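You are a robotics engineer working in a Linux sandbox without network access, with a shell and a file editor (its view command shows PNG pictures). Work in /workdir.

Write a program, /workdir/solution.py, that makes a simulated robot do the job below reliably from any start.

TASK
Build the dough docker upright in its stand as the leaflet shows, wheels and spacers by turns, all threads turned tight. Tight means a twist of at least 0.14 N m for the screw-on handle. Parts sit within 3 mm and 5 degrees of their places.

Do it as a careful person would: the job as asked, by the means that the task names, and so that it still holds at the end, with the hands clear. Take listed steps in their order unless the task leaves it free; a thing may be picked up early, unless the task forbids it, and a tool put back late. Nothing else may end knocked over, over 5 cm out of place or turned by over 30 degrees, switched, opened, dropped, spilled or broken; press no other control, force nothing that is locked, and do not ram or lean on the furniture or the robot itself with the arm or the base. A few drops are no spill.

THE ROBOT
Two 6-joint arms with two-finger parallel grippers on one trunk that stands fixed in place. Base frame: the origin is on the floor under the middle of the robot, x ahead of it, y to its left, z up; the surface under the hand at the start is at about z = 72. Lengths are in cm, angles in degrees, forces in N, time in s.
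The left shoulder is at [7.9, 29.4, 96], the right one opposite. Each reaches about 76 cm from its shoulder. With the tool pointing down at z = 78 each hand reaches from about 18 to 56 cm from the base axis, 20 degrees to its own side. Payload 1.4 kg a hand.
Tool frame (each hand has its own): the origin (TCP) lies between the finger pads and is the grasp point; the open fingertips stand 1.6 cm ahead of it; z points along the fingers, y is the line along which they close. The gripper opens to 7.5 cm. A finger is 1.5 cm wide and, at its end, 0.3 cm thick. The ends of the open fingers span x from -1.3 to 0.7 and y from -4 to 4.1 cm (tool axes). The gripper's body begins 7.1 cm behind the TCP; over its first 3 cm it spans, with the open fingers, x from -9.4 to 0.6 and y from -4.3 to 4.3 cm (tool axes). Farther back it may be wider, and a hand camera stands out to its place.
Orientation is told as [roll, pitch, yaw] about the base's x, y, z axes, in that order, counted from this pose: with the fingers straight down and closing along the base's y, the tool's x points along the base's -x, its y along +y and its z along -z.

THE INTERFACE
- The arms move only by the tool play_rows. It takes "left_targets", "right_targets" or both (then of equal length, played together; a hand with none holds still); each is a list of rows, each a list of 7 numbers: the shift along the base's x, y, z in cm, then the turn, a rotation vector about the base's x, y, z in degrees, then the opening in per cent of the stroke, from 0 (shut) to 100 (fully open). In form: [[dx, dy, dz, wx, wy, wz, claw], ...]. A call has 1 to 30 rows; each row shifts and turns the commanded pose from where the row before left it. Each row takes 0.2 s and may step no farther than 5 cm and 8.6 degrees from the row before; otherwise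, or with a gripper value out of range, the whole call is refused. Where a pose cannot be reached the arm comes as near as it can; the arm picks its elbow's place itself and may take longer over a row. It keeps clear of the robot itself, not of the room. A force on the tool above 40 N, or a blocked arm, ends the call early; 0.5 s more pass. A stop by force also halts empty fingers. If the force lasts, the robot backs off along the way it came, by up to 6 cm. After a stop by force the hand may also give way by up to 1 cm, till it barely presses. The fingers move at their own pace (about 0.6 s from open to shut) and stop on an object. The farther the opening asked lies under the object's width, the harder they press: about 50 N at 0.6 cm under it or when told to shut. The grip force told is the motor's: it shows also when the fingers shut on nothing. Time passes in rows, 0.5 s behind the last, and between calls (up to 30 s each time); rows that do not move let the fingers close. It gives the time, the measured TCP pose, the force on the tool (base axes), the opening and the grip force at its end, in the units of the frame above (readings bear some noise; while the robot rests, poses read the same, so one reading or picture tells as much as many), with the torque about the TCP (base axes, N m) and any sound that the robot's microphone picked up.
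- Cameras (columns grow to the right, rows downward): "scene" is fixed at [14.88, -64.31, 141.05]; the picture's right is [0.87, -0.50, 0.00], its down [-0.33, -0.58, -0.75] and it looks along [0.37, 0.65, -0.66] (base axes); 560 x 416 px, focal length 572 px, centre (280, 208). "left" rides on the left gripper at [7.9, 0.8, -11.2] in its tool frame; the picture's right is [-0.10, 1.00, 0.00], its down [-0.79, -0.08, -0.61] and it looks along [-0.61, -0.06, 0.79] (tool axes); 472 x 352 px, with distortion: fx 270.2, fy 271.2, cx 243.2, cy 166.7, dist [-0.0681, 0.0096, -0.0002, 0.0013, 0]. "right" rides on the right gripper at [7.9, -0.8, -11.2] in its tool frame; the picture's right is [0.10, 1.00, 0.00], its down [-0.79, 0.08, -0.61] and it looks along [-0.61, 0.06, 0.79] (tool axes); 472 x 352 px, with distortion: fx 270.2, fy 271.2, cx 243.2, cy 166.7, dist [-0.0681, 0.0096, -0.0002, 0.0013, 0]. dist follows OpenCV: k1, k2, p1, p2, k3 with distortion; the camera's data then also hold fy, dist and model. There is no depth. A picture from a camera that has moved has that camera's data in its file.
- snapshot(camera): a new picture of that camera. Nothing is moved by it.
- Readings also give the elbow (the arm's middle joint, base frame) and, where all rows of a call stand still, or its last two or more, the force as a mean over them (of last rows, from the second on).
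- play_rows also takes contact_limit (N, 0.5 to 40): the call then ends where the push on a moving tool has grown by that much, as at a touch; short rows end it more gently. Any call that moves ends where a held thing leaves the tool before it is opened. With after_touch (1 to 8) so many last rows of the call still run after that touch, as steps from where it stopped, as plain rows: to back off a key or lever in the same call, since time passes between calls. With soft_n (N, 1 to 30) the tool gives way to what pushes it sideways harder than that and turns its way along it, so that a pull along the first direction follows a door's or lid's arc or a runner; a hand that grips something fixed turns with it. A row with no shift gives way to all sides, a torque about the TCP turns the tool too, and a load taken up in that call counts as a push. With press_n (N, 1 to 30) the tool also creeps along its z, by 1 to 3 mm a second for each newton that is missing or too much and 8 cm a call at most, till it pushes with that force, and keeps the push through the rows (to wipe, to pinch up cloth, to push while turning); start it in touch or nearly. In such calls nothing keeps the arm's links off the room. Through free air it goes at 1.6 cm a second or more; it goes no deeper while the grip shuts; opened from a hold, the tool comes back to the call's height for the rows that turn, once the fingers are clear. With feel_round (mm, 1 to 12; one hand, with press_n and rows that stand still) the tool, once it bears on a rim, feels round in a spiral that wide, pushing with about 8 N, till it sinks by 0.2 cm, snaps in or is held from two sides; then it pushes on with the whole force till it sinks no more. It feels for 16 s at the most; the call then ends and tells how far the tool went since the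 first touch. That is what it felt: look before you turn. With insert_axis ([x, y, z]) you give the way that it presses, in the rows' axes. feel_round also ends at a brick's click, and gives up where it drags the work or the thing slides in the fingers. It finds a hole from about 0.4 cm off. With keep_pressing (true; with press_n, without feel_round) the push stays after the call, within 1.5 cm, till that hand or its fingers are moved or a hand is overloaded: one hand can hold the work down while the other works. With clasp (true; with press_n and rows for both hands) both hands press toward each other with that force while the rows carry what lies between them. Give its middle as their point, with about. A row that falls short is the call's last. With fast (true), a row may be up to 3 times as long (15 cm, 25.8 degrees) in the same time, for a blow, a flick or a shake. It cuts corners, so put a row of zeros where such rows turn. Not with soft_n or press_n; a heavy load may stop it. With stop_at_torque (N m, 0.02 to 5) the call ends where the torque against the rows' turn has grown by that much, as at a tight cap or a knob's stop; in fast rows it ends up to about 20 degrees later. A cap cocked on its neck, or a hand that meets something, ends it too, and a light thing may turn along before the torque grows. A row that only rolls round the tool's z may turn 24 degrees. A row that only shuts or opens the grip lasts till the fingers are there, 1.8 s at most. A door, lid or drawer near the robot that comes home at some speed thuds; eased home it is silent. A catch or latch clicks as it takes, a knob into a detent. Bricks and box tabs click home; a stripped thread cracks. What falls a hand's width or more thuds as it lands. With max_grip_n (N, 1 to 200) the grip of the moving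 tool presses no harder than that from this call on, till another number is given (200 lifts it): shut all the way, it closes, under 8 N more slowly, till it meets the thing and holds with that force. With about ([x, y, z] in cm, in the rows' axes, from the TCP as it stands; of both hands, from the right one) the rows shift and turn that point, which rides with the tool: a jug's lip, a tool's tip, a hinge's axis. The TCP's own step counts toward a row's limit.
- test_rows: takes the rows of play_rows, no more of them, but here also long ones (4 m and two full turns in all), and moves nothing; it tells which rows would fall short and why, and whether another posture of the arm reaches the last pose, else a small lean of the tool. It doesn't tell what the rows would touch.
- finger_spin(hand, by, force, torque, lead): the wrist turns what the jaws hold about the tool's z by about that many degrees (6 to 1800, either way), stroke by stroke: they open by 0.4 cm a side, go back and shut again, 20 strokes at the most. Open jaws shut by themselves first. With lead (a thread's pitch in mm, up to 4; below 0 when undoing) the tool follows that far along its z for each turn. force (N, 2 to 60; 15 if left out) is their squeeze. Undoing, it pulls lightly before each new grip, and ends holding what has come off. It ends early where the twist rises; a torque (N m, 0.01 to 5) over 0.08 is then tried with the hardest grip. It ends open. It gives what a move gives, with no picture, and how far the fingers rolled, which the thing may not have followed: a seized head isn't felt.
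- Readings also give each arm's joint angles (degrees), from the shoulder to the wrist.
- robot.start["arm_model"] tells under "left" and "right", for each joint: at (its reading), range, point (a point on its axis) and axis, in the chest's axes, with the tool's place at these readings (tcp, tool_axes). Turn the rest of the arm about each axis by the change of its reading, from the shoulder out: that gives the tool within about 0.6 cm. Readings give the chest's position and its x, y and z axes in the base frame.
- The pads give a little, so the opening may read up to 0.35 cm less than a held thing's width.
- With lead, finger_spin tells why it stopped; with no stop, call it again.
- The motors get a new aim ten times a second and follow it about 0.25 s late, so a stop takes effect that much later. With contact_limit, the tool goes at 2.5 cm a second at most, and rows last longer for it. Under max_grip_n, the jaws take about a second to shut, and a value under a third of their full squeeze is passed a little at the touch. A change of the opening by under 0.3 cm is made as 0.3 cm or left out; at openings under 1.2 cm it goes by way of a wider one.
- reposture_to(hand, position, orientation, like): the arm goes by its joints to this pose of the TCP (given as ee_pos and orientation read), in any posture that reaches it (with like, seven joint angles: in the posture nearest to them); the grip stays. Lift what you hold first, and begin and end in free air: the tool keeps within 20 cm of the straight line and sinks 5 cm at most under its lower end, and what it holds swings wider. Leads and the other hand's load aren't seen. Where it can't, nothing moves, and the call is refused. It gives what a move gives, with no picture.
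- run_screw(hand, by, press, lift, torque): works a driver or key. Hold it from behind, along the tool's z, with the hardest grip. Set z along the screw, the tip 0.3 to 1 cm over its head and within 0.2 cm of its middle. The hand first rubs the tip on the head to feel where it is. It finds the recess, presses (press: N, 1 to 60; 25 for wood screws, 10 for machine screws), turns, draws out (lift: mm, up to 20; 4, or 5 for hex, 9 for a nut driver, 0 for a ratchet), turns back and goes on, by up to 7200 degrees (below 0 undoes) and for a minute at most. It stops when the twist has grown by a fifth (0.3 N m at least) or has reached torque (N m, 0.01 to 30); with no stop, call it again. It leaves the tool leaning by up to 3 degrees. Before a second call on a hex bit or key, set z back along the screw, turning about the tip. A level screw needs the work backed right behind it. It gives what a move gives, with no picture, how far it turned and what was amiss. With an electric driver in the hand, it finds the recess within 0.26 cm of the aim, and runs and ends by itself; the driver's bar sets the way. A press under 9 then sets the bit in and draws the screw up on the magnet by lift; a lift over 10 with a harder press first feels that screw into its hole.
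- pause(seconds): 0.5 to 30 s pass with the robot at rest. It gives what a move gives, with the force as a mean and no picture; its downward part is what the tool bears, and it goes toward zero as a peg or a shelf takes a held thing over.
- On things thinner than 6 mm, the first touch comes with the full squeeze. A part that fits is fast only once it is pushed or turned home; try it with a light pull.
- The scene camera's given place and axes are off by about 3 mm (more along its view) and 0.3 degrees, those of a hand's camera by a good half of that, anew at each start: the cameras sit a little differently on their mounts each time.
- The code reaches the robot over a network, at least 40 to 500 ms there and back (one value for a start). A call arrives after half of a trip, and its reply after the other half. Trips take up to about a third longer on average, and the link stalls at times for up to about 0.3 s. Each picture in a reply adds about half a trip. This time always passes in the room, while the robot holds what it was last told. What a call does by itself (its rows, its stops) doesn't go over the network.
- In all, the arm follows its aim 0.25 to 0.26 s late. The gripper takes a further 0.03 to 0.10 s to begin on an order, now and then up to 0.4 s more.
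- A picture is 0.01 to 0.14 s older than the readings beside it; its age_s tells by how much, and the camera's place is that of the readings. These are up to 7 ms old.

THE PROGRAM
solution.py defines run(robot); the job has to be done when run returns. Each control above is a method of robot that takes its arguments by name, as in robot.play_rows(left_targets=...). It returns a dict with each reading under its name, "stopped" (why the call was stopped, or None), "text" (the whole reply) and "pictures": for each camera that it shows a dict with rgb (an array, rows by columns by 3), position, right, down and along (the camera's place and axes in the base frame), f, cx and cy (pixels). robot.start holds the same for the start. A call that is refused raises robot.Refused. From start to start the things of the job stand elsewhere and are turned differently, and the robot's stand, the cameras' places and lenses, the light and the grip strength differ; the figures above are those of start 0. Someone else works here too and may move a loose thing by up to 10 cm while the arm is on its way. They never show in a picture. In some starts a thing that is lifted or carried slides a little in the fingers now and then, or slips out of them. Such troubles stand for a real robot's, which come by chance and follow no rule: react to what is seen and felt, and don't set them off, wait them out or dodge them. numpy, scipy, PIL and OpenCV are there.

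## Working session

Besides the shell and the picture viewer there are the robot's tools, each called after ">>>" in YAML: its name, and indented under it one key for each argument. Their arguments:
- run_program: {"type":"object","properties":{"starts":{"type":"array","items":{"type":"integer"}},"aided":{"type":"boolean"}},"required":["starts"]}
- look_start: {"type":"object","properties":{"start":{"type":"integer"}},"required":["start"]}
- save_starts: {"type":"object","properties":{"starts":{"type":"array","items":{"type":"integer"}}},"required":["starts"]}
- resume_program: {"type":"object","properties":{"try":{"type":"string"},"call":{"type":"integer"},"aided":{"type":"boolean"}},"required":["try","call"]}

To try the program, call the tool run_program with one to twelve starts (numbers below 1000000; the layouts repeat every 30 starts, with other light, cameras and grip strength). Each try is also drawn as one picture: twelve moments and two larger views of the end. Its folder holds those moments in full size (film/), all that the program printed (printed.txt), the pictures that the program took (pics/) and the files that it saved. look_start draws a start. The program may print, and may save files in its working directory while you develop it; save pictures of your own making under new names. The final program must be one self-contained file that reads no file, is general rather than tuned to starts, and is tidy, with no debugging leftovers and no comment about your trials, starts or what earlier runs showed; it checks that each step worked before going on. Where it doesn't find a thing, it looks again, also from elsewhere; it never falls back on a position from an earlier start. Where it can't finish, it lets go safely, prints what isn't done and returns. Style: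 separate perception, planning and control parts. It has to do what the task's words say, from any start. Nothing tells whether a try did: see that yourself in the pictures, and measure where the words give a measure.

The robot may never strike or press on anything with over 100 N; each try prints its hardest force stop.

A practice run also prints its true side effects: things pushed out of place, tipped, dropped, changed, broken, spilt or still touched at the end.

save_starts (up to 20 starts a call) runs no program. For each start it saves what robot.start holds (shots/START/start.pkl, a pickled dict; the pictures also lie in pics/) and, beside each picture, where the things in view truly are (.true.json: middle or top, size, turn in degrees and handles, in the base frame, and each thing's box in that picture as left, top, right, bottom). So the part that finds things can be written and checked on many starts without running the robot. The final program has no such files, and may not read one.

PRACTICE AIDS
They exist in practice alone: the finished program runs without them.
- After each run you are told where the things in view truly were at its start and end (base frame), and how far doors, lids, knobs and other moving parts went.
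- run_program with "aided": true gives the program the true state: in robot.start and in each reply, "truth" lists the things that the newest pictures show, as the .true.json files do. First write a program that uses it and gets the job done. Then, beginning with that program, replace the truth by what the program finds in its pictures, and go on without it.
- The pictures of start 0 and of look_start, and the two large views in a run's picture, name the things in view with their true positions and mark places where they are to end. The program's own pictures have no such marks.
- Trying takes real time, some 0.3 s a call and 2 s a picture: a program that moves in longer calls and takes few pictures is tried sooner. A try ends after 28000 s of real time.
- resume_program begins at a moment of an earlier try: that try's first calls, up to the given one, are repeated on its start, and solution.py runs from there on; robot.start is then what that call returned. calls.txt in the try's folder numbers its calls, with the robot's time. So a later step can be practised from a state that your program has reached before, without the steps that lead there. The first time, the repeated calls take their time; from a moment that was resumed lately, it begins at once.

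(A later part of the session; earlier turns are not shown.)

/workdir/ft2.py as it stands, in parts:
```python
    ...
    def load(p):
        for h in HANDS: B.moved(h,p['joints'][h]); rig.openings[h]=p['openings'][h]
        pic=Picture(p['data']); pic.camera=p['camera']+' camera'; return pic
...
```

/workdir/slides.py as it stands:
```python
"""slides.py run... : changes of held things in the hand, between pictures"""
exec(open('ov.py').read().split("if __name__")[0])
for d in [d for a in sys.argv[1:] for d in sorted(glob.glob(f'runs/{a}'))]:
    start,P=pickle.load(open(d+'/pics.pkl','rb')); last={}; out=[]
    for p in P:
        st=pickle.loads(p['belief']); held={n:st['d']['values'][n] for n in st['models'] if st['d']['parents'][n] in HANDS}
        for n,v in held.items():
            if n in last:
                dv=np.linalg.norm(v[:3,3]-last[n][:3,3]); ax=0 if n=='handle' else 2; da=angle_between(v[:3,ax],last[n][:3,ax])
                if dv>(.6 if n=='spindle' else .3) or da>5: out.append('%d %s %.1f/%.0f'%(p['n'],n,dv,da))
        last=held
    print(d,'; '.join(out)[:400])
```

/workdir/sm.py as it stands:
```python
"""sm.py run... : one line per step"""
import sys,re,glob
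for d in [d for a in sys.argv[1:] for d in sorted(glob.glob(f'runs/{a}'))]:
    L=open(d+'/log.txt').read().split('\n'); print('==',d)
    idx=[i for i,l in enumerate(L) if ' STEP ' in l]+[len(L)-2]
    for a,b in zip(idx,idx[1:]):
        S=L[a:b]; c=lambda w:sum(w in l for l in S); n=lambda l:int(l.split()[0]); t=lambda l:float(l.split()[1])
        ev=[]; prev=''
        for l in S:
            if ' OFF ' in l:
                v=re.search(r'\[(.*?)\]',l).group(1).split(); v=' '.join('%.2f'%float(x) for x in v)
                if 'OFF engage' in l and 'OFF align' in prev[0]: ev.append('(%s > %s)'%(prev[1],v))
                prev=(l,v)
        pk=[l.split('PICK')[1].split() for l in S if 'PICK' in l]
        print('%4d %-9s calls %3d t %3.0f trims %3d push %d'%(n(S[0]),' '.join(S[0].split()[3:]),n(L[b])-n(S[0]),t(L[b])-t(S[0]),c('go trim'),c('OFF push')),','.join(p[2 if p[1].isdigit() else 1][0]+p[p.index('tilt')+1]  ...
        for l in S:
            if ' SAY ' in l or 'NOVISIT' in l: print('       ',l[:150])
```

>>> run_program:
  starts: [63,64,68,70,75,80,84,87]
  aided: true

```text
start 63: the program ran to its end; ended at 1001 s after 717 calls; force stops 0; side effects: none; picture: runs/025_start63/film.png
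truly, at the start (base frame, cm): docker stand middle [37.9, -0.2, 74.6], turned 177.0 degrees; docker spindle middle [34.7, -33.6, 83.9], turned -89.0 degrees; spiked wheel middle [28.9, 14.2, 73.5], turned 105.0 degrees; red spacer middle [40.7, -36.7, 73.5], turned 33.0 degrees; spiked wheel middle [27.3, 29.8, 73.9], turned -152.0 degrees; red spacer middle [28.7, -20.8, 73.5], turned -165.0 degrees; spiked wheel middle [48.4, 33.4, 73.9], turned -92.0 degrees; red spacer middle [21.1, -27.4, 73.5], turned 56.0 degrees; spiked wheel middle [40.5, 31.3, 73.9], turned -147.0 degrees; red spacer middle [43.7, -29.1, 73.5], turned 74.0 degrees; spiked wheel middle [37.7, 18.4, 73.9], turned 37.0 degrees; screw-on handle middle [45.0, -16.7, 74.2], turned -65.0 degrees; docker parts board middle [32.6, -26.7, 73.7], turned -89.0 degrees; spiked wheel board middle [35.5, 29.0, 72.5], turned -90.0 degrees; docker leaflet middle [64.6, -20.7, 85.3], turned -92.0 degrees
truly, at the end (base frame, cm): docker stand middle [37.4, -0.5, 74.6], turned 172.0 degrees; docker spindle middle [37.4, -0.5, 84.1], turned -10.0 degrees; spiked wheel middle [37.4, -0.5, 89.8], turned 118.0 degrees; red spacer middle [37.4, -0.5, 85.7], turned 88.0 degrees; spiked wheel middle [37.4, -0.5, 92.6], turned 75.0 degrees; red spacer middle [37.4, -0.5, 88.4], turned 128.0 degrees; spiked wheel middle [37.4, -0.5, 87.0], turned -148.0 degrees; red spacer middle [37.4, -0.5, 91.2], turned -8.0 degrees; spiked wheel middle [37.4, -0.5, 84.3], turned 156.0 degrees; red spacer middle [37.4, -0.5, 82.9], turned 109.0 degrees; spiked wheel middle [37.4, -0.5, 81.5], turned -1.0 degrees; screw-on handle middle [37.4, -0.5, 97.5], turned -101.0 degrees; docker parts board middle [32.7, -27.2, 73.7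], turned -89.0 degrees; spiked wheel board middle [35.5, 29.0, 72.5], turned -90.0 degrees; red towel middle [39.9, 55.2, 74.2], its own corners [[35.6, 44.7, 74.6], [48.8, 48.7, 72.3], [40.9, 51.4, 78.0], [30.0, 66.0, 72.3]], 19% lying open; docker leaflet middle [64.6, -20.7, 85.3], turned -92.0 degrees
[62] TEXT right hand out of reach, approached as far as the arm can: row 4 (row 4: the arm would meet the other arm; short by 0.4 cm and 1.0 degrees)
[83] TEXT right hand out of reach, approached as far as the arm can: row 3 (row 3: the arm would meet the other arm; short by 0.4 cm and 0.0 degrees)
[86] TEXT right hand out of reach, approached as far as the arm can: row 1 (row 1: the arm would meet the other arm; short by 0.5 cm and 3.0 degrees)
[88] TEXT right hand out of reach, approached as far as the arm can: row 1 (row 1: the arm would meet the other arm; short by 0.5 cm and 0.0 degrees)
[91] TEXT right hand out of reach, approached as far as the arm can: row 1 (row 1: the arm would meet the other arm; short by 0.5 cm and 3.0 degrees)
[93] TEXT right hand out of reach, approached as far as the arm can: row 1 (row 1: the arm would meet the other arm; short by 0.4 cm and 0.0 degrees)
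[96] TEXT right hand out of reach, approached as far as the arm can: row 1 (row 1: the arm would meet the other arm; short by 0.5 cm and 3.0 degrees)
[98] the spindle jams in the stand.
[454] TEXT right hand out of reach, approached as far as the arm can: row 14 (row 14: the arm would meet the robot's body; short by 1.3 cm and 4.0 degrees)
[458] TEXT right hand out of reach, approached as far as the arm can: row 1 (row 1: the arm would meet the robot's body; short by 0.7 cm and 1.0 degrees)
[460] TEXT right hand out of reach, approached as far as the arm can: row 1 (row 1: the arm would meet the robot's body; short by 1.9 cm and 1.0 degrees)
[717] END t 1000.9 cpu 83

start 64: the program ran to its end; ended at 1218 s after 752 calls; force stops 0; side effects: none; picture: runs/025_start64/film.png
truly, at the start (base frame, cm): docker stand middle [40.6, -12.1, 74.6], turned -125.0 degrees; docker spindle middle [42.5, -46.0, 83.9], turned -90.0 degrees; spiked wheel middle [40.9, 4.9, 73.9], turned 168.0 degrees; red spacer middle [51.4, -49.9, 73.5], turned 14.0 degrees; spiked wheel middle [37.1, 19.9, 73.9], turned -73.0 degrees; red spacer middle [31.2, -31.8, 73.5], turned -147.0 degrees; spiked wheel middle [56.7, 28.9, 73.9], turned 175.0 degrees; red spacer middle [28.7, -40.7, 73.5], turned 159.0 degrees; spiked wheel middle [45.3, 24.9, 73.9], turned -75.0 degrees; red spacer middle [52.6, -45.5, 73.5], turned 149.0 degrees; spiked wheel middle [46.9, 15.2, 73.9], turned -171.0 degrees; screw-on handle middle [39.5, -29.3, 74.2], turned 35.0 degrees; docker parts board middle [40.5, -39.0, 73.7], turned -90.0 degrees; spiked wheel board middle [43.2, 18.2, 72.5], turned -87.0 degrees; docker leaflet middle [70.3, -24.8, 85.3], turned -95.0 degrees
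truly, at the end (base frame, cm): docker stand middle [40.1, -12.1, 74.6], turned -129.0 degrees; docker spindle middle [40.1, -12.1, 84.1], turned -41.0 degrees; spiked wheel middle [40.1, -12.1, 87.0], turned 152.0 degrees; red spacer middle [40.1, -12.1, 85.7], turned 44.0 degrees; spiked wheel middle [40.1, -12.1, 84.3], turned -113.0 degrees; red spacer middle [40.1, -12.1, 91.2], turned -180.0 degrees; spiked wheel middle [40.1, -12.1, 89.8], turned 118.0 degrees; red spacer middle [40.1, -12.1, 88.4], turned -93.0 degrees; spiked wheel middle [40.1, -12.1, 92.6], turned -120.0 degrees; red spacer middle [40.1, -12.1, 82.9], turned -176.0 degrees; spiked wheel middle [40.1, -12.1, 81.5], turned 150.0 degrees; screw-on handle middle [40.1, -12.1, 97.5], turned -118.0 degrees; docker parts board middle [40.5, -39.0, 73.7], turned -90.0 degrees; red towel middle [44.9, 45.2, 74.2], its own corners [[40.6, 34.7, 74.6], [53.8, 38.7, 72.3], [45.9, 41.4, 78.0], [35.0, 56.0, 72.3]], 19% lying open; spiked wheel board middle [43.2, 18.2, 72.5], turned -87.0 degrees
[319] the spacer hangs on the shoulder of the spindle.
[752] END t 1217.9 cpu 79

start 68: the program ran to its end; ended at 1724 s after 1067 calls; force stops 0; side effects: dk handle is still touched; picture: runs/025_start68/film.png
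truly, at the start (base frame, cm): docker stand middle [37.0, 1.9, 74.6], turned -95.0 degrees; docker spindle middle [35.3, -35.0, 83.9], turned -92.0 degrees; spiked wheel middle [29.0, 14.5, 73.6], turned 91.0 degrees; red spacer middle [44.0, -38.2, 73.5], turned 9.0 degrees; spiked wheel middle [26.1, 35.7, 73.9], turned -21.0 degrees; red spacer middle [21.1, -18.6, 73.5], turned 14.0 degrees; spiked wheel middle [49.3, 37.7, 73.9], turned 154.0 degrees; red spacer middle [34.6, -29.7, 73.5], turned -173.0 degrees; spiked wheel middle [39.3, 31.2, 73.9], turned -47.0 degrees; red spacer middle [47.2, -34.1, 73.5], turned -125.0 degrees; spiked wheel middle [45.8, 21.2, 73.9], turned 54.0 degrees; screw-on handle middle [32.5, -19.8, 74.2], turned -66.0 degrees; docker parts board middle [33.5, -27.9, 73.7], turned -92.0 degrees; docker leaflet middle [67.2, -13.0, 85.3], turned -86.0 degrees; spiked wheel board middle [35.8, 29.2, 72.5], turned -89.0 degrees
truly, at the end (base frame, cm): docker stand middle [29.2, 1.2, 74.6], turned -97.0 degrees; docker spindle middle [29.2, 1.2, 84.1], turned -7.0 degrees; spiked wheel middle [29.2, 1.2, 89.8], turned 116.0 degrees; red spacer middle [29.2, 1.2, 85.7], turned 80.0 degrees; spiked wheel middle [29.2, 1.2, 92.6], turned 9.0 degrees; red spacer middle [29.2, 1.2, 91.2], turned 119.0 degrees; spiked wheel middle [29.2, 1.2, 81.5], turned 89.0 degrees; red spacer middle [29.2, 1.2, 88.4], turned -62.0 degrees; spiked wheel middle [29.2, 1.2, 87.0], turned -98.0 degrees; red spacer middle [29.2, 1.2, 82.9], turned -64.0 degrees; spiked wheel middle [29.2, 1.2, 84.3], turned 10.0 degrees; screw-on handle middle [31.2, -31.9, 100.3], turned -95.0 degrees; docker parts board middle [33.5, -27.9, 73.7], turned -92.0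 degrees; spiked wheel board middle [35.8, 29.2, 72.5], turned -89.0 degrees; red towel middle [39.9, 55.2, 74.2], its own corners [[35.6, 44.7, 74.6], [48.8, 48.7, 72.3], [40.9, 51.4, 78.0], [30.0, 66.0, 72.3]], 19% lying open
far as the arm can: row 25 (row 25: the arm would meet the robot's body; short by 1.2 cm and 5.0 degrees)
[440] TEXT right hand out of reach, approached as far as the arm can: row 1 (row 1: the arm would meet the robot's body; short by 0.4 cm and 0.0 degrees)
[442] TEXT right hand out of reach, approached as far as the arm can: row 1 (row 1: the arm would meet the robot's body; short by 1.5 cm and 2.0 degrees)
[443] TEXT right hand out of reach, approached as far as the arm can: row 1 (row 1: the arm would meet the robot's body; short by 1.9 cm and 1.0 degrees)
[444] TEXT right hand out of reach, approached as far as the arm can: row 1 (row 1: the arm would meet the robot's body; short by 2.0 cm and 1.0 degrees)
[445] TEXT right hand out of reach, approached as far as the arm can: row 1 (row 1: the arm would meet the robot's body; short by 2.0 cm and 1.0 degrees)
[446] TEXT right hand out of reach, approached as far as the arm can: row 1 (row 1: the arm would meet the robot's body; short by 2.1 cm and 1.0 degrees)
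[449] the fingers did not get hold of the spacer.
[452] TEXT left hand out of reach, approached as far as the arm can: row 6 (row 6: the arm would meet the robot's body; short by 1.3 cm and 2.0 degrees)
[453] TEXT left hand out of reach, approached as far as the arm can: row 1 (row 1: the arm would meet the robot's body; short by 1.7 cm and 4.0 degrees)
[453] there is no free way to the spacer.
[460] TEXT left hand out of reach, approached as far as the arm can: row 1 (row 1: the arm would meet the robot's body; short by 1.2 cm and 1.0 degrees)
[461] TEXT left hand out of reach, approached as far as the arm can: row 1 (row 1: the arm would meet the robot's body; short by 1.0 cm and 2.0 degrees)
[462] TEXT left hand out of reach, approached as far as the arm can: row 1 (row 1: the arm would meet the robot's body; short by 0.9 cm and 2.0 degrees)
[463] TEXT left hand out of reach, approached as far as the arm can: row 1 (row 1: the arm would meet the robot's body; short by 1.0 cm and 2.0 degrees)
[765] the handle does not run down its thread.
[784] the handle has no room to be turned.
[784] there is no free place for the handle.
[911] the handle does not go onto its seat.
[911] there is no free place for the handle.
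[1065] the handle does not go onto its seat.
[1065] there is no free place for the handle.
[1065] Not done: the handle could not be fitted. Still to fit: handle.
[1065] there is no free place for the handle.
[1067] END t 1723.8 cpu 156

start 70: the program ran to its end; ended at 1106 s after 737 calls; force stops 0; side effects: none; picture: runs/025_start70/film.png
truly, at the start (base frame, cm): docker stand middle [37.3, -6.0, 74.6], turned -170.0 degrees; docker spindle middle [37.5, -41.0, 83.9], turned -90.0 degrees; spiked wheel middle [24.9, 15.6, 73.9], turned 96.0 degrees; red spacer middle [43.0, -45.2, 73.5], turned 101.0 degrees; spiked wheel middle [26.4, 26.9, 73.9], turned -2.0 degrees; red spacer middle [28.8, -28.4, 73.5], turned -11.0 degrees; spiked wheel middle [51.7, 30.2, 73.5], turned 164.0 degrees; red spacer middle [23.5, -31.7, 73.5], turned 149.0 degrees; spiked wheel middle [39.1, 21.2, 73.9], turned 41.0 degrees; red spacer middle [45.3, -40.8, 73.5], turned 87.0 degrees; spiked wheel middle [43.4, 11.9, 73.9], turned 139.0 degrees; screw-on handle middle [48.9, -21.7, 74.2], turned 43.0 degrees; docker parts board middle [35.5, -34.0, 73.7], turned -90.0 degrees; spiked wheel board middle [34.8, 22.0, 72.5], turned -86.0 degrees; docker leaflet middle [68.8, -22.3, 85.3], turned -85.0 degrees
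truly, at the end (base frame, cm): docker stand middle [37.1, -6.4, 74.6], turned -174.0 degrees; docker spindle middle [37.1, -6.4, 84.1], turned 5.0 degrees; spiked wheel middle [37.0, -6.4, 87.0], turned 58.0 degrees; red spacer middle [37.0, -6.4, 82.9], turned 150.0 degrees; spiked wheel middle [37.0, -6.4, 89.8], turned -133.0 degrees; red spacer middle [37.0, -6.4, 88.4], turned 98.0 degrees; spiked wheel middle [37.0, -6.4, 92.6], turned 118.0 degrees; red spacer middle [37.0, -6.4, 91.2], turned -73.0 degrees; spiked wheel middle [37.1, -6.4, 81.5], turned 11.0 degrees; red spacer middle [37.0, -6.4, 85.7], turned 145.0 degrees; spiked wheel middle [37.0, -6.4, 84.3], turned 109.0 degrees; screw-on handle middle [37.1, -6.4, 97.5], turned -105.0 degrees; docker parts board middle [35.5, -34.0, 73.7], turned -90.0 degrees; spiked wheel board middle [34.8, 22.0, 72.5], turned -86.0 degrees; red towel middle [39.9, 50.2, 74.2], its own corners [[35.6, 39.7, 74.6], [48.8, 43.7, 72.3], [40.9, 46.4, 78.0], [30.0, 61.0, 72.3]], 19% lying open; docker leaflet middle [68.8, -22.3, 85.3], turned -85.0 degrees
[33] the spindle is not where it was.
[565] TEXT stopped in row 4 (right hand): the held thing left the tool; the commanded pose is now the measured one
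[566] a part slipped out of the right hand.
[737] END t 1105.9 cpu 117

start 75: the program ran to its end; ended at 818 s after 679 calls; force stops 0; side effects: none; picture: runs/025_start75/film.png
truly, at the start (base frame, cm): docker stand middle [34.1, -5.2, 74.6], turned -81.0 degrees; docker spindle middle [35.6, -39.4, 83.9], turned -87.0 degrees; spiked wheel middle [30.0, 9.1, 73.5], turned -126.0 degrees; red spacer middle [46.3, -42.2, 73.5], turned -87.0 degrees; spiked wheel middle [25.6, 27.7, 73.9], turned 108.0 degrees; red spacer middle [31.8, -20.3, 73.5], turned 46.0 degrees; spiked wheel middle [45.8, 32.9, 73.9], turned -60.0 degrees; red spacer middle [20.8, -29.1, 73.5], turned 175.0 degrees; spiked wheel middle [38.0, 26.1, 73.9], turned -46.0 degrees; red spacer middle [47.7, -35.9, 73.5], turned 131.0 degrees; spiked wheel middle [44.2, 9.7, 73.6], turned 131.0 degrees; screw-on handle middle [44.7, -22.3, 74.2], turned 28.0 degrees; docker parts board middle [33.2, -32.5, 73.7], turned -87.0 degrees; spiked wheel board middle [34.6, 24.0, 72.5], turned -88.0 degrees; docker leaflet middle [70.2, -25.8, 85.3], turned -84.0 degrees
truly, at the end (base frame, cm): docker stand middle [34.1, -5.2, 74.6], turned -81.0 degrees; docker spindle middle [34.1, -5.1, 84.1], turned 9.0 degrees; spiked wheel middle [34.0, -5.1, 87.1], turned -105.0 degrees; red spacer middle [34.0, -5.1, 82.9], turned -26.0 degrees; spiked wheel middle [25.6, 27.7, 73.9], turned 108.0 degrees; red spacer middle [34.0, -5.1, 88.5], turned 54.0 degrees; spiked wheel middle [34.0, -5.2, 81.5], turned -114.0 degrees; red spacer middle [20.8, -29.1, 73.5], turned 175.0 degrees; spiked wheel middle [34.0, -5.1, 84.3], turned -87.0 degrees; red spacer middle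 [34.0, -5.1, 85.7], turned 180.0 degrees; spiked wheel middle [34.1, -5.1, 89.9], turned 137.0 degrees; screw-on handle middle [44.7, -22.3, 74.2], turned 32.0 degrees; docker parts board middle [33.2, -32.5, 73.7], turned -87.0 degrees; spiked wheel board middle [34.6, 24.0, 72.5], turned -88.0 degrees; red towel middle [39.9, 50.2, 74.2], its own corners [[35.6, 39.7, 74.6], [48.8, 43.7, 72.3], [40.9, 46.4, 78.0], [30.0, 61.0, 72.3]], 19% lying open; docker leaflet middle [70.2, -25.8, 85.3], turned -84.0 degrees
 the arm can: row 1 (row 1: the arm would meet the robot's body; short by 2.2 cm and 1.0 degrees)
[640] the fingers did not get hold of the spacer.
[641] TEXT left hand out of reach, approached as far as the arm can: row 2 (row 2: the arm would meet the robot's body; short by 0.4 cm and 0.0 degrees)
[644] TEXT left hand out of reach, approached as far as the arm can: row 1 (row 1: the arm would meet the robot's body; short by 0.6 cm and 1.0 degrees)
[652] TEXT left hand out of reach, approached as far as the arm can: row 2 (row 2: the arm would meet the robot's body; short by 0.4 cm and 0.0 degrees)
[654] TEXT left hand out of reach, approached as far as the arm can: row 1 (row 1: the arm would meet the robot's body; short by 3.0 cm and 2.0 degrees)
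[655] TEXT left hand out of reach, approached as far as the arm can: row 1 (row 1: the arm would meet the robot's body; short by 2.5 cm and 1.0 degrees)
[656] TEXT left hand out of reach, approached as far as the arm can: row 1 (row 1: the arm would meet the robot's body; short by 2.5 cm and 1.0 degrees)
[657] TEXT left hand out of reach, approached as far as the arm can: row 1 (row 1: the arm would meet the robot's body; short by 2.5 cm and 1.0 degrees)
[658] TEXT left hand out of reach, approached as far as the arm can: row 1 (row 1: the arm would meet the robot's body; short by 2.5 cm and 1.0 degrees)
[661] the fingers did not get hold of the spacer.
[667] TEXT left hand out of reach, approached as far as the arm can: row 1 (row 1: the arm would meet the robot's body; short by 2.5 cm and 1.0 degrees)
[669] TEXT left hand out of reach, approached as far as the arm can: row 1 (row 1: the arm would meet the robot's body; short by 1.0 cm and 1.0 degrees)
[670] TEXT left hand out of reach, approached as far as the arm can: row 1 (row 1: the arm would meet the robot's body; short by 3.3 cm and 2.0 degrees)
[671] TEXT left hand out of reach, approached as far as the arm can: row 1 (row 1: the arm would meet the robot's body; short by 3.3 cm and 2.0 degrees)
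[672] TEXT left hand out of reach, approached as far as the arm can: row 1 (row 1: the arm would meet the robot's body; short by 3.3 cm and 2.0 degrees)
[673] TEXT left hand out of reach, approached as far as the arm can: row 1 (row 1: the arm would meet the robot's body; short by 3.4 cm and 2.0 degrees)
[676] the fingers did not get hold of the spacer.
[676] Not done: the spacer could not be fitted. Still to fit: spacer, wheel, handle.
[679] END t 818.0 cpu 92

start 80: the program ran to its end; ended at 1127 s after 774 calls; force stops 0; side effects: none; picture: runs/025_start80/film.png
truly, at the start (base frame, cm): docker stand middle [47.9, -5.4, 74.6], turned 105.0 degrees; docker spindle middle [44.2, -39.6, 83.9], turned -91.0 degrees; spiked wheel middle [37.1, 9.1, 73.5], turned 115.0 degrees; red spacer middle [50.0, -40.2, 73.5], turned -82.0 degrees; spiked wheel middle [38.5, 28.2, 73.9], turned -143.0 degrees; red spacer middle [37.2, -21.4, 73.5], turned 86.0 degrees; spiked wheel middle [62.4, 29.9, 73.6], turned 60.0 degrees; red spacer middle [32.0, -32.6, 73.5], turned -36.0 degrees; spiked wheel middle [49.0, 21.1, 73.9], turned 153.0 degrees; red spacer middle [58.0, -37.7, 73.5], turned 84.0 degrees; spiked wheel middle [49.1, 10.0, 73.7], turned 50.0 degrees; screw-on handle middle [52.4, -33.0, 74.2], turned 59.0 degrees; spiked wheel board middle [45.5, 24.0, 72.5], turned -90.0 degrees; docker parts board middle [42.3, -32.6, 73.7], turned -91.0 degrees
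truly, at the end (base frame, cm): docker stand middle [47.5, -5.7, 74.6], turned 101.0 degrees; docker spindle middle [47.5, -5.7, 84.1], turned -81.0 degrees; spiked wheel middle [47.4, -5.6, 89.8], turned 127.0 degrees; red spacer middle [47.4, -5.7, 91.2], turned 19.0 degrees; spiked wheel middle [47.4, -5.7, 84.3], turned 175.0 degrees; red spacer middle [47.4, -5.7, 85.7], turned 94.0 degrees; spiked wheel middle [47.4, -5.7, 92.6], turned 14.0 degrees; red spacer middle [47.4, -5.7, 88.4], turned -66.0 degrees; spiked wheel middle [47.4, -5.7, 81.5], turned 111.0 degrees; red spacer middle [47.4, -5.7, 82.9], turned 111.0 degrees; spiked wheel middle [47.4, -5.7, 87.0], turned 75.0 degrees; screw-on handle middle [47.5, -5.7, 97.5], turned -112.0 degrees; docker parts board middle [42.3, -32.6, 73.7], turned -90.0 degrees; spiked wheel board middle [45.5, 24.0, 72.5], turned -90.0 degrees; red towel middle [49.9, 50.2, 74.2], its own corners [[45.6, 39.7, 74.6], [58.7, 43.7, 72.3], [50.9, 46.4, 78.0], [40.0, 61.0, 72.3]], 19% lying open
[342] the wheel cannot be brought to its seat as it is held.
[342] the wheel cannot be brought to its seat as it is held.
[389] the spacer is not where it was.
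[427] no hand can get at the wheel.
[774] END t 1126.6 cpu 103

start 84: the program ran to its end; ended at 1123 s after 581 calls; force stops 0; side effects: none; picture: runs/025_start84/film.png
truly, at the start (base frame, cm): docker stand middle [37.9, -6.7, 74.6], turned -70.0 degrees; docker spindle middle [40.6, -41.9, 83.9], turned -96.0 degrees; spiked wheel middle [35.5, 9.2, 73.5], turned 3.0 degrees; red spacer middle [53.4, -42.8, 73.5], turned -46.0 degrees; spiked wheel middle [35.9, 21.9, 73.9], turned 180.0 degrees; red spacer middle [37.7, -22.4, 73.5], turned 136.0 degrees; spiked wheel middle [53.0, 29.2, 73.9], turned 86.0 degrees; red spacer middle [35.4, -31.3, 73.5], turned -93.0 degrees; spiked wheel middle [43.3, 24.8, 73.9], turned -75.0 degrees; red spacer middle [45.7, -37.0, 73.5], turned -86.0 degrees; spiked wheel middle [45.3, 9.2, 73.5], turned 159.0 degrees; screw-on handle middle [27.2, -34.9, 74.2], turned -65.0 degrees; docker parts board middle [39.3, -34.7, 73.7], turned -96.0 degrees; spiked wheel board middle [40.5, 24.0, 72.5], turned -90.0 degrees
truly, at the end (base frame, cm): docker stand middle [37.9, -6.7, 74.6], turned -70.0 degrees; docker spindle middle [37.9, -6.8, 84.1], turned -70.0 degrees; spiked wheel middle [37.9, -6.8, 89.8], turned 19.0 degrees; red spacer middle [37.9, -6.8, 82.9], turned 3.0 degrees; spiked wheel middle [37.9, -6.8, 87.0], turned 149.0 degrees; red spacer middle [37.9, -6.8, 88.4], turned 164.0 degrees; spiked wheel middle [37.9, -6.8, 81.5], turned 48.0 degrees; red spacer middle [37.9, -6.8, 91.2], turned -49.0 degrees; spiked wheel middle [37.9, -6.8, 84.3], turned -114.0 degrees; red spacer middle [37.9, -6.8, 85.7], turned -44.0 degrees; spiked wheel middle [37.9, -6.8,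 92.6], turned 167.0 degrees; screw-on handle middle [37.9, -6.8, 97.5], turned -100.0 degrees; docker parts board middle [39.3, -34.7, 73.7], turned -96.0 degrees; spiked wheel board middle [40.5, 24.0, 72.5], turned -90.0 degrees; red towel middle [44.9, 50.2, 74.2], its own corners [[40.6, 39.7, 74.6], [53.8, 43.7, 72.3], [45.9, 46.4, 78.0], [35.0, 61.0, 72.3]], 19% lying open
[358] the spacer is not where it was.
[581] END t 1122.7 cpu 74

start 87: the program ran to its end; ended at 1054 s after 654 calls; force stops 0; side effects: none; picture: runs/025_start87/film.png
truly, at the start (base frame, cm): docker stand middle [36.0, -7.6, 74.6], turned -67.0 degrees; docker spindle middle [37.4, -43.2, 83.9], turned -87.0 degrees; spiked wheel middle [28.5, 14.6, 73.9], turned -90.0 degrees; red spacer middle [43.0, -43.3, 73.5], turned -112.0 degrees; spiked wheel middle [31.1, 23.6, 73.9], turned -12.0 degrees; red spacer middle [29.0, -22.5, 73.1], turned 15.0 degrees; spiked wheel middle [51.5, 30.9, 73.9], turned -122.0 degrees; red spacer middle [35.5, -35.9, 73.5], turned -170.0 degrees; spiked wheel middle [41.5, 24.1, 73.9], turned -38.0 degrees; red spacer middle [48.7, -38.8, 73.5], turned 20.0 degrees; spiked wheel middle [49.7, 11.0, 73.9], turned -5.0 degrees; screw-on handle middle [35.2, -31.6, 74.2], turned -42.0 degrees; docker parts board middle [35.0, -36.3, 73.7], turned -87.0 degrees; spiked wheel board middle [38.4, 21.5, 72.5], turned -80.0 degrees; docker leaflet middle [67.3, -30.1, 85.3], turned -103.0 degrees
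truly, at the end (base frame, cm): docker stand middle [35.7, -7.7, 74.6], turned -71.0 degrees; docker spindle middle [35.7, -7.7, 84.1], turned -73.0 degrees; spiked wheel middle [35.6, -7.7, 89.8], turned -120.0 degrees; red spacer middle [35.6, -7.7, 85.7], turned -70.0 degrees; spiked wheel middle [35.6, -7.7, 92.6], turned -121.0 degrees; red spacer middle [35.6, -7.7, 88.4], turned -25.0 degrees; spiked wheel middle [35.6, -7.7, 87.0], turned 173.0 degrees; red spacer middle [35.6, -7.7, 91.2], turned 167.0 degrees; spiked wheel middle [35.6, -7.7, 84.3], turned -77.0 degrees; red spacer middle [35.6, -7.8, 82.9], turned 62.0 degrees; spiked wheel middle [35.6, -7.8, 81.5], turned -28.0 degrees; screw-on handle middle [35.7, -7.7, 97.5], turned -104.0 degrees; docker parts board middle [35.0, -36.3, 73.7], turned -87.0 degrees; spiked wheel board middle [38.4, 21.5, 72.5], turned -80.0 degrees; red towel middle [39.9, 50.2, 74.2], its own corners [[35.6, 39.7, 74.6], [48.7, 43.7, 72.3], [40.9, 46.4, 78.0], [30.0, 61.0, 72.3]], 19% lying open; docker leaflet middle [67.3, -30.1, 85.3], turned -103.0 degrees
[509] the handle cannot be brought to its seat as it is held.
[509] the handle cannot be brought to its seat as it is held.
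[654] END t 1054.4 cpu 80
```

```bash
cd /workdir && python3 sm.py '025_start68' '025_start75' | grep -v "TEXT" | cut -c1-160; python3 slides.py '025_*'; awk '$1>=408 && $1<=450' runs/025_start75/log.txt | grep -v "see " | cut -c1-190 | head -50
```

```text
== runs/025_start68
  30 spindle 0 calls 109 t 177 trims  25 push 1 r20 
          46  100.1 SAY the spindle and its seat cannot be seen together.
          51  115.0 SAY the spindle and its seat cannot be seen together.
 139 wheel 0   calls  41 t  61 trims   7 push 2 l31 
 180 spacer 1  calls  49 t  63 trims  13 push 2 r31 
 229 wheel 2   calls  38 t  57 trims   4 push 2 l31 
 267 spacer 3  calls  38 t  55 trims   6 push 2 r31 
 305 wheel 4   calls  36 t  56 trims   4 push 2 l31 
 341 spacer 5  calls  39 t  60 trims   6 push 2 r31 
 380 wheel 6   calls  38 t  59 trims   6 push 2 l31 
 418 spacer 7  calls  78 t 128 trims  20 push 2 l38,r38,l31,l38 
         433  685.6 SAY the fingers did not get hold of the spacer.
         449  714.4 SAY the fingers did not get hold of the spacer.
         453  731.0   NOVISIT left go
         453  731.0 SAY there is no free way to the spacer.
 496 wheel 8   calls  33 t  55 trims   3 push 1 l31 
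 529 handle 9  calls 538 t 879 trims 134 push 0 r14 
         765 1419.8 SAY the handle does not run down its thread.
         783 1442.5   NOVISIT left park
         784 1454.0 SAY the handle has no room to be turned.
         784 1454.0 SAY there is no free place for the handle.
         911 1578.0 SAY the handle does not go onto its seat.
         911 1578.0 SAY there is no free place for the handle.
        1065 1715.8 SAY the handle does not go onto its seat.
        1065 1715.8 SAY there is no free place for the handle.
        1065 1715.8 SAY Not done: the handle could not be fitted. Still to fit: handle.
        1065 1715.8 SAY there is no free place for the handle.
== runs/025_start75
  30 spindle 0 calls 259 t 262 trims  83 push 2 r20 
         160  190.8 SAY the spindle does not go into the stand.
 289 wheel 0   calls  42 t  54 trims   8 push 2 l31 
 331 spacer 1  calls  37 t  50 trims   5 push 2 r31 
 368 wheel 2   calls  36 t  49 trims   4 push 2 l31 
 404 spacer 3  calls  39 t  51 trims   7 push 2 r31 
 443 wheel 4   calls  46 t  56 trims  10 push 2 l31 
 489 spacer 5  calls  40 t  54 trims   8 push 2 r17 
 529 wheel 6   calls  52 t  65 trims  16 push 2 l31 
 581 spacer 7  calls  98 t 111 trims  24 push 0 l52,l52,l52,l45,l45,l45,l45 
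         584  717.8   NOVISIT left go
         584  717.8 SAY there is no free way to the spacer.
         597  728.9 SAY the fingers did not get hold of the spacer.
         610  741.1 SAY the fingers did not get hold of the spacer.
         625  756.6 SAY the fingers did not get hold of the spacer.
         640  771.5 SAY the fingers did not get hold of the spacer.
         661  792.4 SAY the fingers did not get hold of the spacer.
         676  806.6 SAY the fingers did not get hold of the spacer.
         676  806.6 SAY Not done: the spacer could not be fitted. Still to fit: spacer, wheel, handle.
runs/025_start63 383 spacer 0 0.3/1
runs/025_start64 317 spacer 3 0.2/9
runs/025_start68 59 spindle 1.1/2; 61 spindle 0.8/1; 770 handle 0.3/4; 801 handle 0.2/6; 806 handle 0.3/4
runs/025_start70 355 spacer 1 0.3/0; 518 wheel 0 0.4/1
runs/025_start75 105 spindle 1.0/3; 163 spindle 1.3/4; 188 spindle 2.1/8; 244 spindle 2.1/8; 284 spindle 2.1/7
runs/025_start80 575 handle 0.4/1
runs/025_start84 
runs/025_start87 511 handle 1.1/8
 408  489.4   go straight right [ 46.56 -36.36  78.01] miss [-0.05  0.03 -0.19] F [1.3 0.2 1.6] Tz -0.01 w 4.2
 409  490.4   go straight right [ 46.56 -36.43  76.24] miss [-0.05 -0.03  0.03] F [1.1 0.  2. ] Tz 0.0 w 4.2
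 411  491.7   go straight right [ 46.47 -36.33  74.85] miss [-0.16  0.06 -0.14] F [-0.5  0.2  1.5] Tz -0.05 w 4.2
 412  492.6   go trim right [ 46.64 -36.3   74.69] miss [0.02 0.06 0.  ] F [ 0.4 -0.5  1.7] Tz 0.02 w 4.2
 414  493.9   grip right True 2.27
 415  495.4   go straight right [ 46.71 -36.47  79.89] miss [ 0.16 -0.03  0.23] F [-0.2 -1.  -2.8] Tz 0.01 w 2.27
 416  495.4 HELD spacer 0 [-0.04  0.02  0.02  0.44 -0.07 -0.39] [-1.14 -0.23  0.47  1.38 -1.6  -1.98]
 416  495.4 PRESENT
 417  499.1   go visit right [33.45 -5.42 99.86] miss [0.05 0.35 0.04] F [ 0.3  0.1 -2.3] Tz 0.1 w 2.27
 419  505.3   go visit left [28.43  2.26 96.18] miss [ 0.17 -0.02  0.02] F [ 3.2 -3.3  2.3] Tz 0.03 w 7.5
 420  505.3 ENGAGE
 421  506.7   go straight right [33.58 -5.81 97.6 ] miss [ 0.26 -0.14  0.28] F [1.3 2.5 0.6] Tz 0.05 w 2.27
 422  507.5   go trim right [33.22 -5.71 96.98] miss [-0.12 -0.03 -0.29] F [-1.2 -0.5  1.3] Tz -0.04 w 2.27
 423  508.5   go trim right [33.45 -5.72 97.1 ] miss [ 0.11 -0.04 -0.17] F [ 1.4  1.2 -0.2] Tz 0.05 w 2.27
 424  509.3   go trim right [33.37 -5.65 97.46] miss [0.04 0.03 0.2 ] F [ 1.2  1.6 -0.6] Tz 0.01 w 2.27
 425  510.2   go trim right [33.24 -5.76 97.16] miss [-0.1  -0.08 -0.11] F [-0.3 -0.8  0.4] Tz 0.01 w 2.27
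 427  510.2  OFF keep_in_sight [0.07 0.26 0.45] tilt 0.9 yaw 40.4 [0.04 0.03 0.03]
 428  511.6   go trim right [33.49 -5.79 97.07] miss [ 0.16 -0.13 -0.26] F [-0.5  0.6  0.4] Tz 0.02 w 2.27
 429  512.5   go trim right [33.39 -5.64 97.18] miss [ 0.03  0.01 -0.09] F [ 0.3  0.3 -1.4] Tz 0.0 w 2.27
 431  512.5  OFF keep_in_sight [ 0.07 -0.03  0.39] tilt 0.3 yaw 40.0 [0.03 0.02 0.03]
 432  514.7   go lower right [33.35 -5.5  95.83] miss [-0.01  0.1  -0.24] F [-0.8 -0.9 -0.2] Tz -0.01 w 2.27
 434  514.7  OFF engage [ 0.15  0.03 -0.92] tilt 2.4 yaw 40.4 [0.04 0.03 0.04]
 435  516.5   go straight right [33.37 -5.64 94.39] miss [0.07 0.01 0.09] F [2.3 2.6 0.9] Tz 0.02 w 2.27
 436  516.5  OFF push [-0.04  0.01 -2.45] tilt 0.2 yaw 40.2 [0.05 0.12 0.05]
 437  519.4   go straight right [33.34 -5.62 89.37] miss [ 0.06  0.01 -0.23] F [0.8 0.6 2.7] Tz 0.04 w 2.27
 438  519.4  OFF push [-0.07 -0.03 -7.36] tilt 0.5 yaw 39.8 [0.05 0.13 0.06]
 440  522.4   go straight right [30.73 -7.99 95.3 ] miss [ 0.16  0.03 -0.02] F [ 0.3 -0.6 -2.3] Tz 0.02 w 3.87
 440  522.4 SHOWS top ring right
 442  527.9   go visit left [ 29.88  32.98 101.11] miss [-0.12 -0.02  0.11] F [-2.2 -0.8 -2.9] Tz 0.03 w 7.5
 443  531.2   go visit right [ 29.75 -33.05 101.03] miss [-0.25 -0.05  0.03] F [-4.3  0.6 -2.5] Tz 0.02 w 3.87
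 443  531.2 STEP wheel 4
 443  531.2 VIEWS wheel
 443  531.2 PICK wheel 2 left cost 0.16 [29.46  9.01 73.48] slope 19 tilt 31 
 444  534.9   go visit right [ 22.88 -49.82 100.97] miss [-0.12  0.19 -0.03] F [-0.9  2.8 -1.2] Tz 0.02 w 3.87
 445  538.7   go visit left [29.12  9.34 79.55] miss [ 0.    0.01 -0.08] F [2.6 0.2 0.5] Tz 0.02 w 7.21
 447  540.8   go straight left [29.66  9.16 78.29] miss [ 0.43 -0.2   0.17] F [-3.1  1.5  1. ] Tz 0.05 w 7.21
 448  541.9   go straight left [29.19  9.37 76.18] miss [-0.04  0.01  0.06] F [ 1.  -0.9  2.7] Tz 0.03 w 7.21
 450  543.1   go straight left [29.18  9.59 74.84] miss [-0.04  0.24 -0.08] F [0.  1.1 2.9] Tz -0.03 w 7.21
```

```bash
cd /workdir && cat src/b_kinematics.py | sed -n 1,90p; grep -h "robot's body" runs/02[1-5]_*/log.txt | wc -l; grep -l test_rows *.py runs/*/calls.txt 2>/dev/null | head; awk '$1>=581 && $1<=598' runs/025_start75/log.txt | grep -v "see " | cut -c1-210
```

```text
# ======================================================================================
# The robot's build: joints and gripper.
# ======================================================================================

HANDS = ('left', 'right')
JOINTS = [0, 1, 3, 4, 5, 6]
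STROKE = 7.5


def other(hand):
    return HANDS[hand == 'left']


def side_of(hand):
    return 1 if hand == 'left' else -1


class Kinematics:
    """One arm: a turn about the vertical, three parallel pitch joints, a wrist yaw and a roll."""

    def __init__(self, model, chest):
        self.at, self.range = (np.array(model[key], float)[JOINTS] for key in ('at', 'range'))
        self.points = np.array(model['point'], float)[JOINTS] + chest
        self.axes = unit(np.array(model['axis'], float)[JOINTS])
        self.tool = pose(np.add(model['tcp'], chest), square_up(np.transpose(model['tool_axes'])))
        self.wrist = self.points[4] + self.axes[4] * (self.axes[4] @ (self.points[5] - self.points[4]))

    def links(self, joints):
        """How each of the six links is moved from the model's posture, for arrays of joint angles."""
        turns = np.asarray(joints, float) - self.at
        moves, total = [], np.eye(4)
        for k in range(6):
            step = np.zeros(turns.shape[:-1] + (4, 4))
            step[..., :3, :3] = spins(self.axes[k], turns[..., k])
            step[..., :3, 3] = self.points[k] - step[..., :3, :3] @ self.points[k]
            step[..., 3, 3] = 1
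            total = total @ step
            moves.append(total)
        return moves

    def forward(self, joints):
        return self.links(joints)[5] @ self.tool

    def screws(self, joints):
        """The nudge of the tool, in base axes about the base's origin, for one degree of each joint."""
        links = self.links(joints)
        axes = np.array([link[:3, :3] @ axis for link, axis in zip(links, self.axes)])
        points = np.array([carry(link, point) for link, point in zip(links, self.points)])
        return np.vstack([np.radians(np.cross(points, axes)).T, axes.T])

    def skeleton(self, joints):
        """The places of shoulder, elbow, wrist pitch joint, wrist centre and wrist yaw motor."""
        links = self.links(joints)
        marks = zip((1, 2, 3, 3, 3), (*self.points[1:4], self.wrist, self.points[4]))
        return np.stack([links[k][..., :3, :3] @ point + links[k][..., :3, 3] for k, point in marks], axis=-2)

    def solve(self, tools):
        """The joint angles for tool poses; NaN where the arm is too short or too long."""
        moves = np.asarray(tools) @ inverse(self.tool)
        upright, pitch, _, _, yaw, roll = self.axes
        base, shoulder, elbow, hinge = self.points[:4]

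        def turned(rotations, vectors):
            return (rotations @ vectors[..., None])[..., 0]

        wrist = moves[..., :3, :3] @ self.wrist + moves[..., :3, 3] - base
        outward = np.cross(pitch, UP)
        first = wrap(angle_about(upright, outward, wrist) + self.at[0]) - self.at[0]
        undo = spins(upright, -first)
        rest = undo @ moves[..., :3, :3]
        pointing = rest @ roll
        sense = np.sign(np.cross(yaw, pitch) @ roll)
        fifth = sense * (np.degrees(np.arccos(np.clip(pointing @ pitch, -1, 1))) - angle_between(roll, pitch))
        total = angle_about(pitch, spins(yaw, fifth) @ roll, pointing)
        rolled = np.swapaxes(spins(pitch, total) @ spins(yaw, fifth), -1, -2) @ rest
        sixth = angle_about(roll, yaw, rolled @ yaw)
        target = turned(undo, wrist) + base - spins(pitch, total) @ (self.wrist - hinge) - shoulder
        upper, fore = elbow - shoulder, hinge - elbow
        cosine = ((target ** 2).sum(-1) - upper @ upper - fore @ fore) / (2 * np.sqrt(upper @ upper * (fore @ fore)))
        bend = np.degrees(np.arccos(np.where(np.abs(cosine) <= 1, cosine, np.nan)))
        third = bend - angle_about(pitch, upper, fore)
        second = angle_about(pitch, upper + spins(pitch, third) @ fore, target)
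        return wrap(self.at + np.stack([first, second, third, total - second - third, fifth, sixth], axis=-1))

    def slack(self, joints):
        """How many degrees lie between each posture and the nearest joint limit; -99 if there is none."""
        room = np.minimum(joints - self.range[:, 0], self.range[:, 1] - joints) - [0, 0, 12, 0, 8, 0]
        return np.nan_to_num(room.min(-1), nan=-99.0)
76
p4.py
runs/013_start0/calls.txt
 581  706.6   go visit left [ 29.97  33.08 101.02] miss [-0.03  0.08  0.02] F [ 3.  -0.5  1.1] Tz 0.03 w 6.89
 581  706.6 STEP spacer 7
 581  706.6 VIEWS spacer
 581  706.6 PICK spacer 3 left cost 7.63 [ 20.13 -29.6   73.5 ] slope 0 tilt 52 
 582  709.5   go visit right [ 22.75 -49.56 101.09] miss [-0.25  0.44  0.09] F [-0.9  1.4 -0.6] Tz 0.0 w 7.5
 583  717.0 SAY TEXT left hand out of reach, approached as far as the arm can: row 29 (row 29: the arm would meet the robot's body; short by 2.6 cm and 3.0 degrees)
 583  717.0   go visit left [ 21.24 -29.65  82.1 ] miss [ 0.73 -0.59  2.24] F [-0.4  1.3  1.4] Tz 0.05 w 4.19
 584  717.8 SAY TEXT left hand out of reach, approached as far as the arm can: row 1 (row 1: the arm would meet the robot's body; short by 1.2 cm and 2.0 degrees)
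 584  717.8   go visit left [ 20.37 -29.14  79.78] miss [-0.15 -0.08 -0.09] F [ 1.6 -5.1 -0.6] Tz 0.02 w 4.19
 584  717.8   NOVISIT left go
 584  717.8 SAY there is no free way to the spacer.
 584  717.8 VIEWS spacer
 584  717.8 PICK spacer 3 left cost 9.13 [ 20.13 -29.6   73.5 ] slope 0 tilt 52 
 585  718.8   go visit left [ 20.39 -28.83  79.73] miss [-0.12  0.23 -0.14] F [-0.7  1.2  0.1] Tz 0.01 w 4.19
 587  720.9 SAY TEXT left hand out of reach, approached as far as the arm can: row 2 (row 2: the arm would meet the robot's body; short by 0.4 cm and 5.0 degrees)
 587  720.9   go straight left [ 19.68 -28.59  78.24] miss [-0.71  0.3  -0.03] F [ 4.9 -8.3 -2.4] Tz -0.08 w 4.19
 588  721.8 SAY TEXT left hand out of reach, approached as far as the arm can: row 1 (row 1: the arm would meet the robot's body; short by 2.2 cm and 4.0 degrees)
 588  721.8   go straight left [ 19.65 -28.63  78.28] miss [-0.74  0.26  2.01] F [ 2.6 -4.8 -1. ] Tz -0.04 w 4.19
 590  722.9 SAY TEXT left hand out of reach, approached as far as the arm can: row 1 (row 1: the arm would meet the robot's body; short by 2.1 cm and 3.0 degrees)
 590  722.9   go straight left [ 19.82 -28.56  78.15] miss [-0.58  0.33  3.08] F [ 1.9 -4.8 -0.9] Tz -0.02 w 4.19
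 591  723.8 SAY TEXT left hand out of reach, approached as far as the arm can: row 1 (row 1: the arm would meet the robot's body; short by 4.5 cm and 2.0 degrees)
 591  723.8   go trim left [ 19.82 -28.61  78.31] miss [-0.62  0.15  3.56] F [ 2.9 -4.1 -0.8] Tz -0.03 w 4.19
 592  724.6 SAY TEXT left hand out of reach, approached as far as the arm can: row 1 (row 1: the arm would meet the robot's body; short by 2.3 cm and 1.0 degrees)
 592  724.6   go trim left [ 19.82 -28.63  78.39] miss [-0.61  0.12  3.64] F [ 1.9 -5.  -0.6] Tz -0.04 w 4.19
 593  725.5 SAY TEXT left hand out of reach, approached as far as the arm can: row 1 (row 1: the arm would meet the robot's body; short by 2.3 cm and 1.0 degrees)
 593  725.5   go trim left [ 19.81 -28.65  78.44] miss [-0.62  0.1   3.7 ] F [ 2.3 -4.7 -1.7] Tz -0.04 w 4.19
 594  726.4 SAY TEXT left hand out of reach, approached as far as the arm can: row 1 (row 1: the arm would meet the robot's body; short by 2.4 cm and 1.0 degrees)
 594  726.4   go trim left [ 19.8  -28.65  78.47] miss [-0.63  0.1   3.72] F [ 3.  -5.3 -1.2] Tz -0.03 w 4.19
 597  728.9   go straight left [ 20.01 -28.93  84.65] miss [ 0.19 -0.43  1.63] F [-2.5  6.4 -1. ] Tz -0.01 w 4.19
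 597  728.9 SAY the fingers did not get hold of the spacer.
 597  728.9 VIEWS spacer
 597  728.9 PICK spacer 3 left cost 10.36 [ 20.1  -29.44  73.55] slope 1 tilt 52 
 598  731.2   go visit left [ 20.08 -29.19  80.81] miss [-0.24 -0.38  0.91] F [ 1.8 -5.7 -1.1] Tz -0.06 w 4.19
```

```bash
cd /workdir && cat p4.py | head -40; head -c 1800 runs/013_start0/printed.txt; python3 - <<'E'
import pickle,numpy as np
np.set_printoptions(precision=2,suppress=True)
s=pickle.load(open('shots/0/start.pkl','rb'))
for k,v in s['arm_model']['right'].items(): print(k,np.array(v).tolist())
E
python3 ov.py 025_start75 586 589 r; ls runs/025_start75/film | head -20
```

```text
def seed(robot,B):
    T=true_things(robot.start)
    t=T['docker stand'][0]; B.put('stand',pose([*t['centre'][:2],72],rotation([0,0,t['yaw']])),[.5,.5,.02,.05,.05,2],model=STAND)
    t=T['docker spindle'][0]; B.put('spindle',pose([*t['centre'][:2],73],rotation([0,0,t['yaw']])),[.5,.5,.05,.3,.3,2],model=SPINDLE)
    for n,k in(('spiked wheel board','wheel board'),('docker parts board','parts board')):
        t=T[n][0]; B.put(k,pose([*t['centre'][:2],72],rotation([0,0,t['yaw']+90])),[.5,.5,.02,.05,.05,2],model=BOARD)
    for n,k,m in(('spiked wheel','wheel',WHEEL),('red spacer','spacer',SPACER)):
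        for i,t in enumerate(T[n]): B.put(f'{k} {i}',pose(t['centre'],rotation([0,0,t['yaw']])),[.5,.5,.05,.5,.5,3],model=m)
    t=T['screw-on handle'][0]; print(t)
    B.put('handle',pose(t['centre'],rotation([0,0,t['yaw']])@rotation([0,90,0]))@shift(z=-3.7),[.05,.5,.5,3,.5,.5],model=HANDLE)
def visit(rig,P,hand,views):
    for n,q in enumerate(views):
        path=P.path(hand,q)
        if path is not None: return rig.follow(hand,path)
        if n>3: break
    print('NO PATH')
def line(rig,P,hand,goal,**k): return rig.follow(hand,P.line(hand,goal),**k)
def settle(rig,P,hand,goal,tol=.15):
    for i in range(4):
        line(rig,P,hand,goal)
        if np.linalg.norm(rig.belief.place(hand)[:3,3]-goal[:3,3])<tol: break
def run(robot):
    rig=Rig(robot); B=rig.belief; eyes=Eyes(rig); P=Planner(B,rig.openings)
    h='left'; K=rig.kinematics[h]; out=[]
    visit(rig,P,'right',[rig.kinematics['right'].solve(pose([32,-38,100],tool_axes(-10,20)))])
    rng=np.random.default_rng(0); n=0; shown=0
    while n<260:
        r=rng.uniform(16,42); hd=rng.uniform(-60,30); z=rng.choice([75,75,rng.uniform(75,100)])
        T=pose([6+r*np.cos(np.radians(hd)),30+r*np.sin(np.radians(hd)),z],tool_axes(hd+rng.uniform(-70,70)*rng.choice([0,1,1]),rng.uniform(5,50)))
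        q=K.solve(T)
        if K.slack(q)<3: continue
        n+=1
        rep=robot.test_rows(left_targets=[[*map(float,step_between(rig.aim[h],T)),100]])
        out.append((q,T,rep['text']))
        if n<3 or ('short' in rep['text'] and shown<3): print(rep.keys(),T[:3,3],rep['text'][:700]); shown+=n>=3
    pickle.dump((out,robot.start['arm_model']),open('t.pkl','wb'))
  go right t 2.7 p [ 31.88 -38.04  99.93] miss [-0.12 -0.04 -0.07] dq [-0.28 -0.21  0.33 -0.09 -0.23 -0.08] F [ 3.8 -0.3  1.5] w 7.5 
dict_keys(['stopped', 'text', 'every row is in reach', 'truth', 'pictures']) [32.44 10.99 75.  ] every row is in reach
dict_keys(['stopped', 'text', 'every row is in reach', 'truth', 'pictures']) [37.62 33.13 75.  ] every row is in reach
dict_keys(['stopped', 'text', 'left hand would fall short', 'truth', 'pictures']) [23.57 34.69 75.  ] left hand would fall short: row 1 (row 1: the arm would meet the robot's body; short by 2.2 cm and 1.0 degrees; no clear posture reaches the last pose from here; it does with the tool turned by [-4.0, 14.0, 0.0] degrees about the base axes)
dict_keys(['stopped', 'text', 'left hand would fall short', 'truth', 'pictures']) [23.62 39.19 75.  ] left hand would fall short: row 1 (row 1: the arm would meet the robot's body; short by 4.3 cm and 4.0 degrees; no clear posture reaches the last pose from here; it does with the tool turned by [-13.0, 27.0, 0.0] degrees about the base axes)
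dict_keys(['stopped', 'text', 'left hand would fall short', 'truth', 'pictures']) [22.96 31.75 75.  ] left hand would fall short: row 1 (row 1: the arm would meet the robot's body; short by 1.9 cm and 1.0 degrees; no clear posture reaches the last pose from here; it does with the tool turned by [-2.0, 15.0, 0.0] degrees about the base axes)
at [22.07, 22.33, 0.0, 85.95, 71.01, 89.3, 22.05]
range [[-148.0, 173.0], [-88.0, 118.0], [0.0, 0.0], [2.0, 175.0], [-88.0, 88.0], [2.0, 178.0], [-118.0, 118.0]]
point [[6.0, -30.0, -4.09], [7.85, -29.25, 0.0], [7.85, -29.25, 0.0], [17.15, -25.48, 24.42], [40.45, -16.03, 22.43], [44.2, -14.51, 15.08], [40.56, -15.94, 11.5]]
axis [[0.0, 0.0, 1.0], [-0.3758, 0.9267, 0.0], [0.0, 0.0, 0.0], [-0.3758, 0.9267, 0.0], [-0.3758, 0.9267, 0.0], [-0.9266, -0.3757, -0.0124], [0.0069, 0.016, -0.9998]]
slides [False, False, False, False, False, False, False]
tcp [36.25, -15.73, -1.63]
tool_axes [[-1.0, -0.0004, -0.0069], [-0.0005, 0.9999, 0.016], [0.0069, 0.016, -0.9998]]
00_0s.png
01_41s.png
02_65s.png
03_107s.png
04_138s.png
05_197s.png
06_244s.png
07_345s.png
08_431s.png
09_595s.png
10_703s.png
11_818s.png
```

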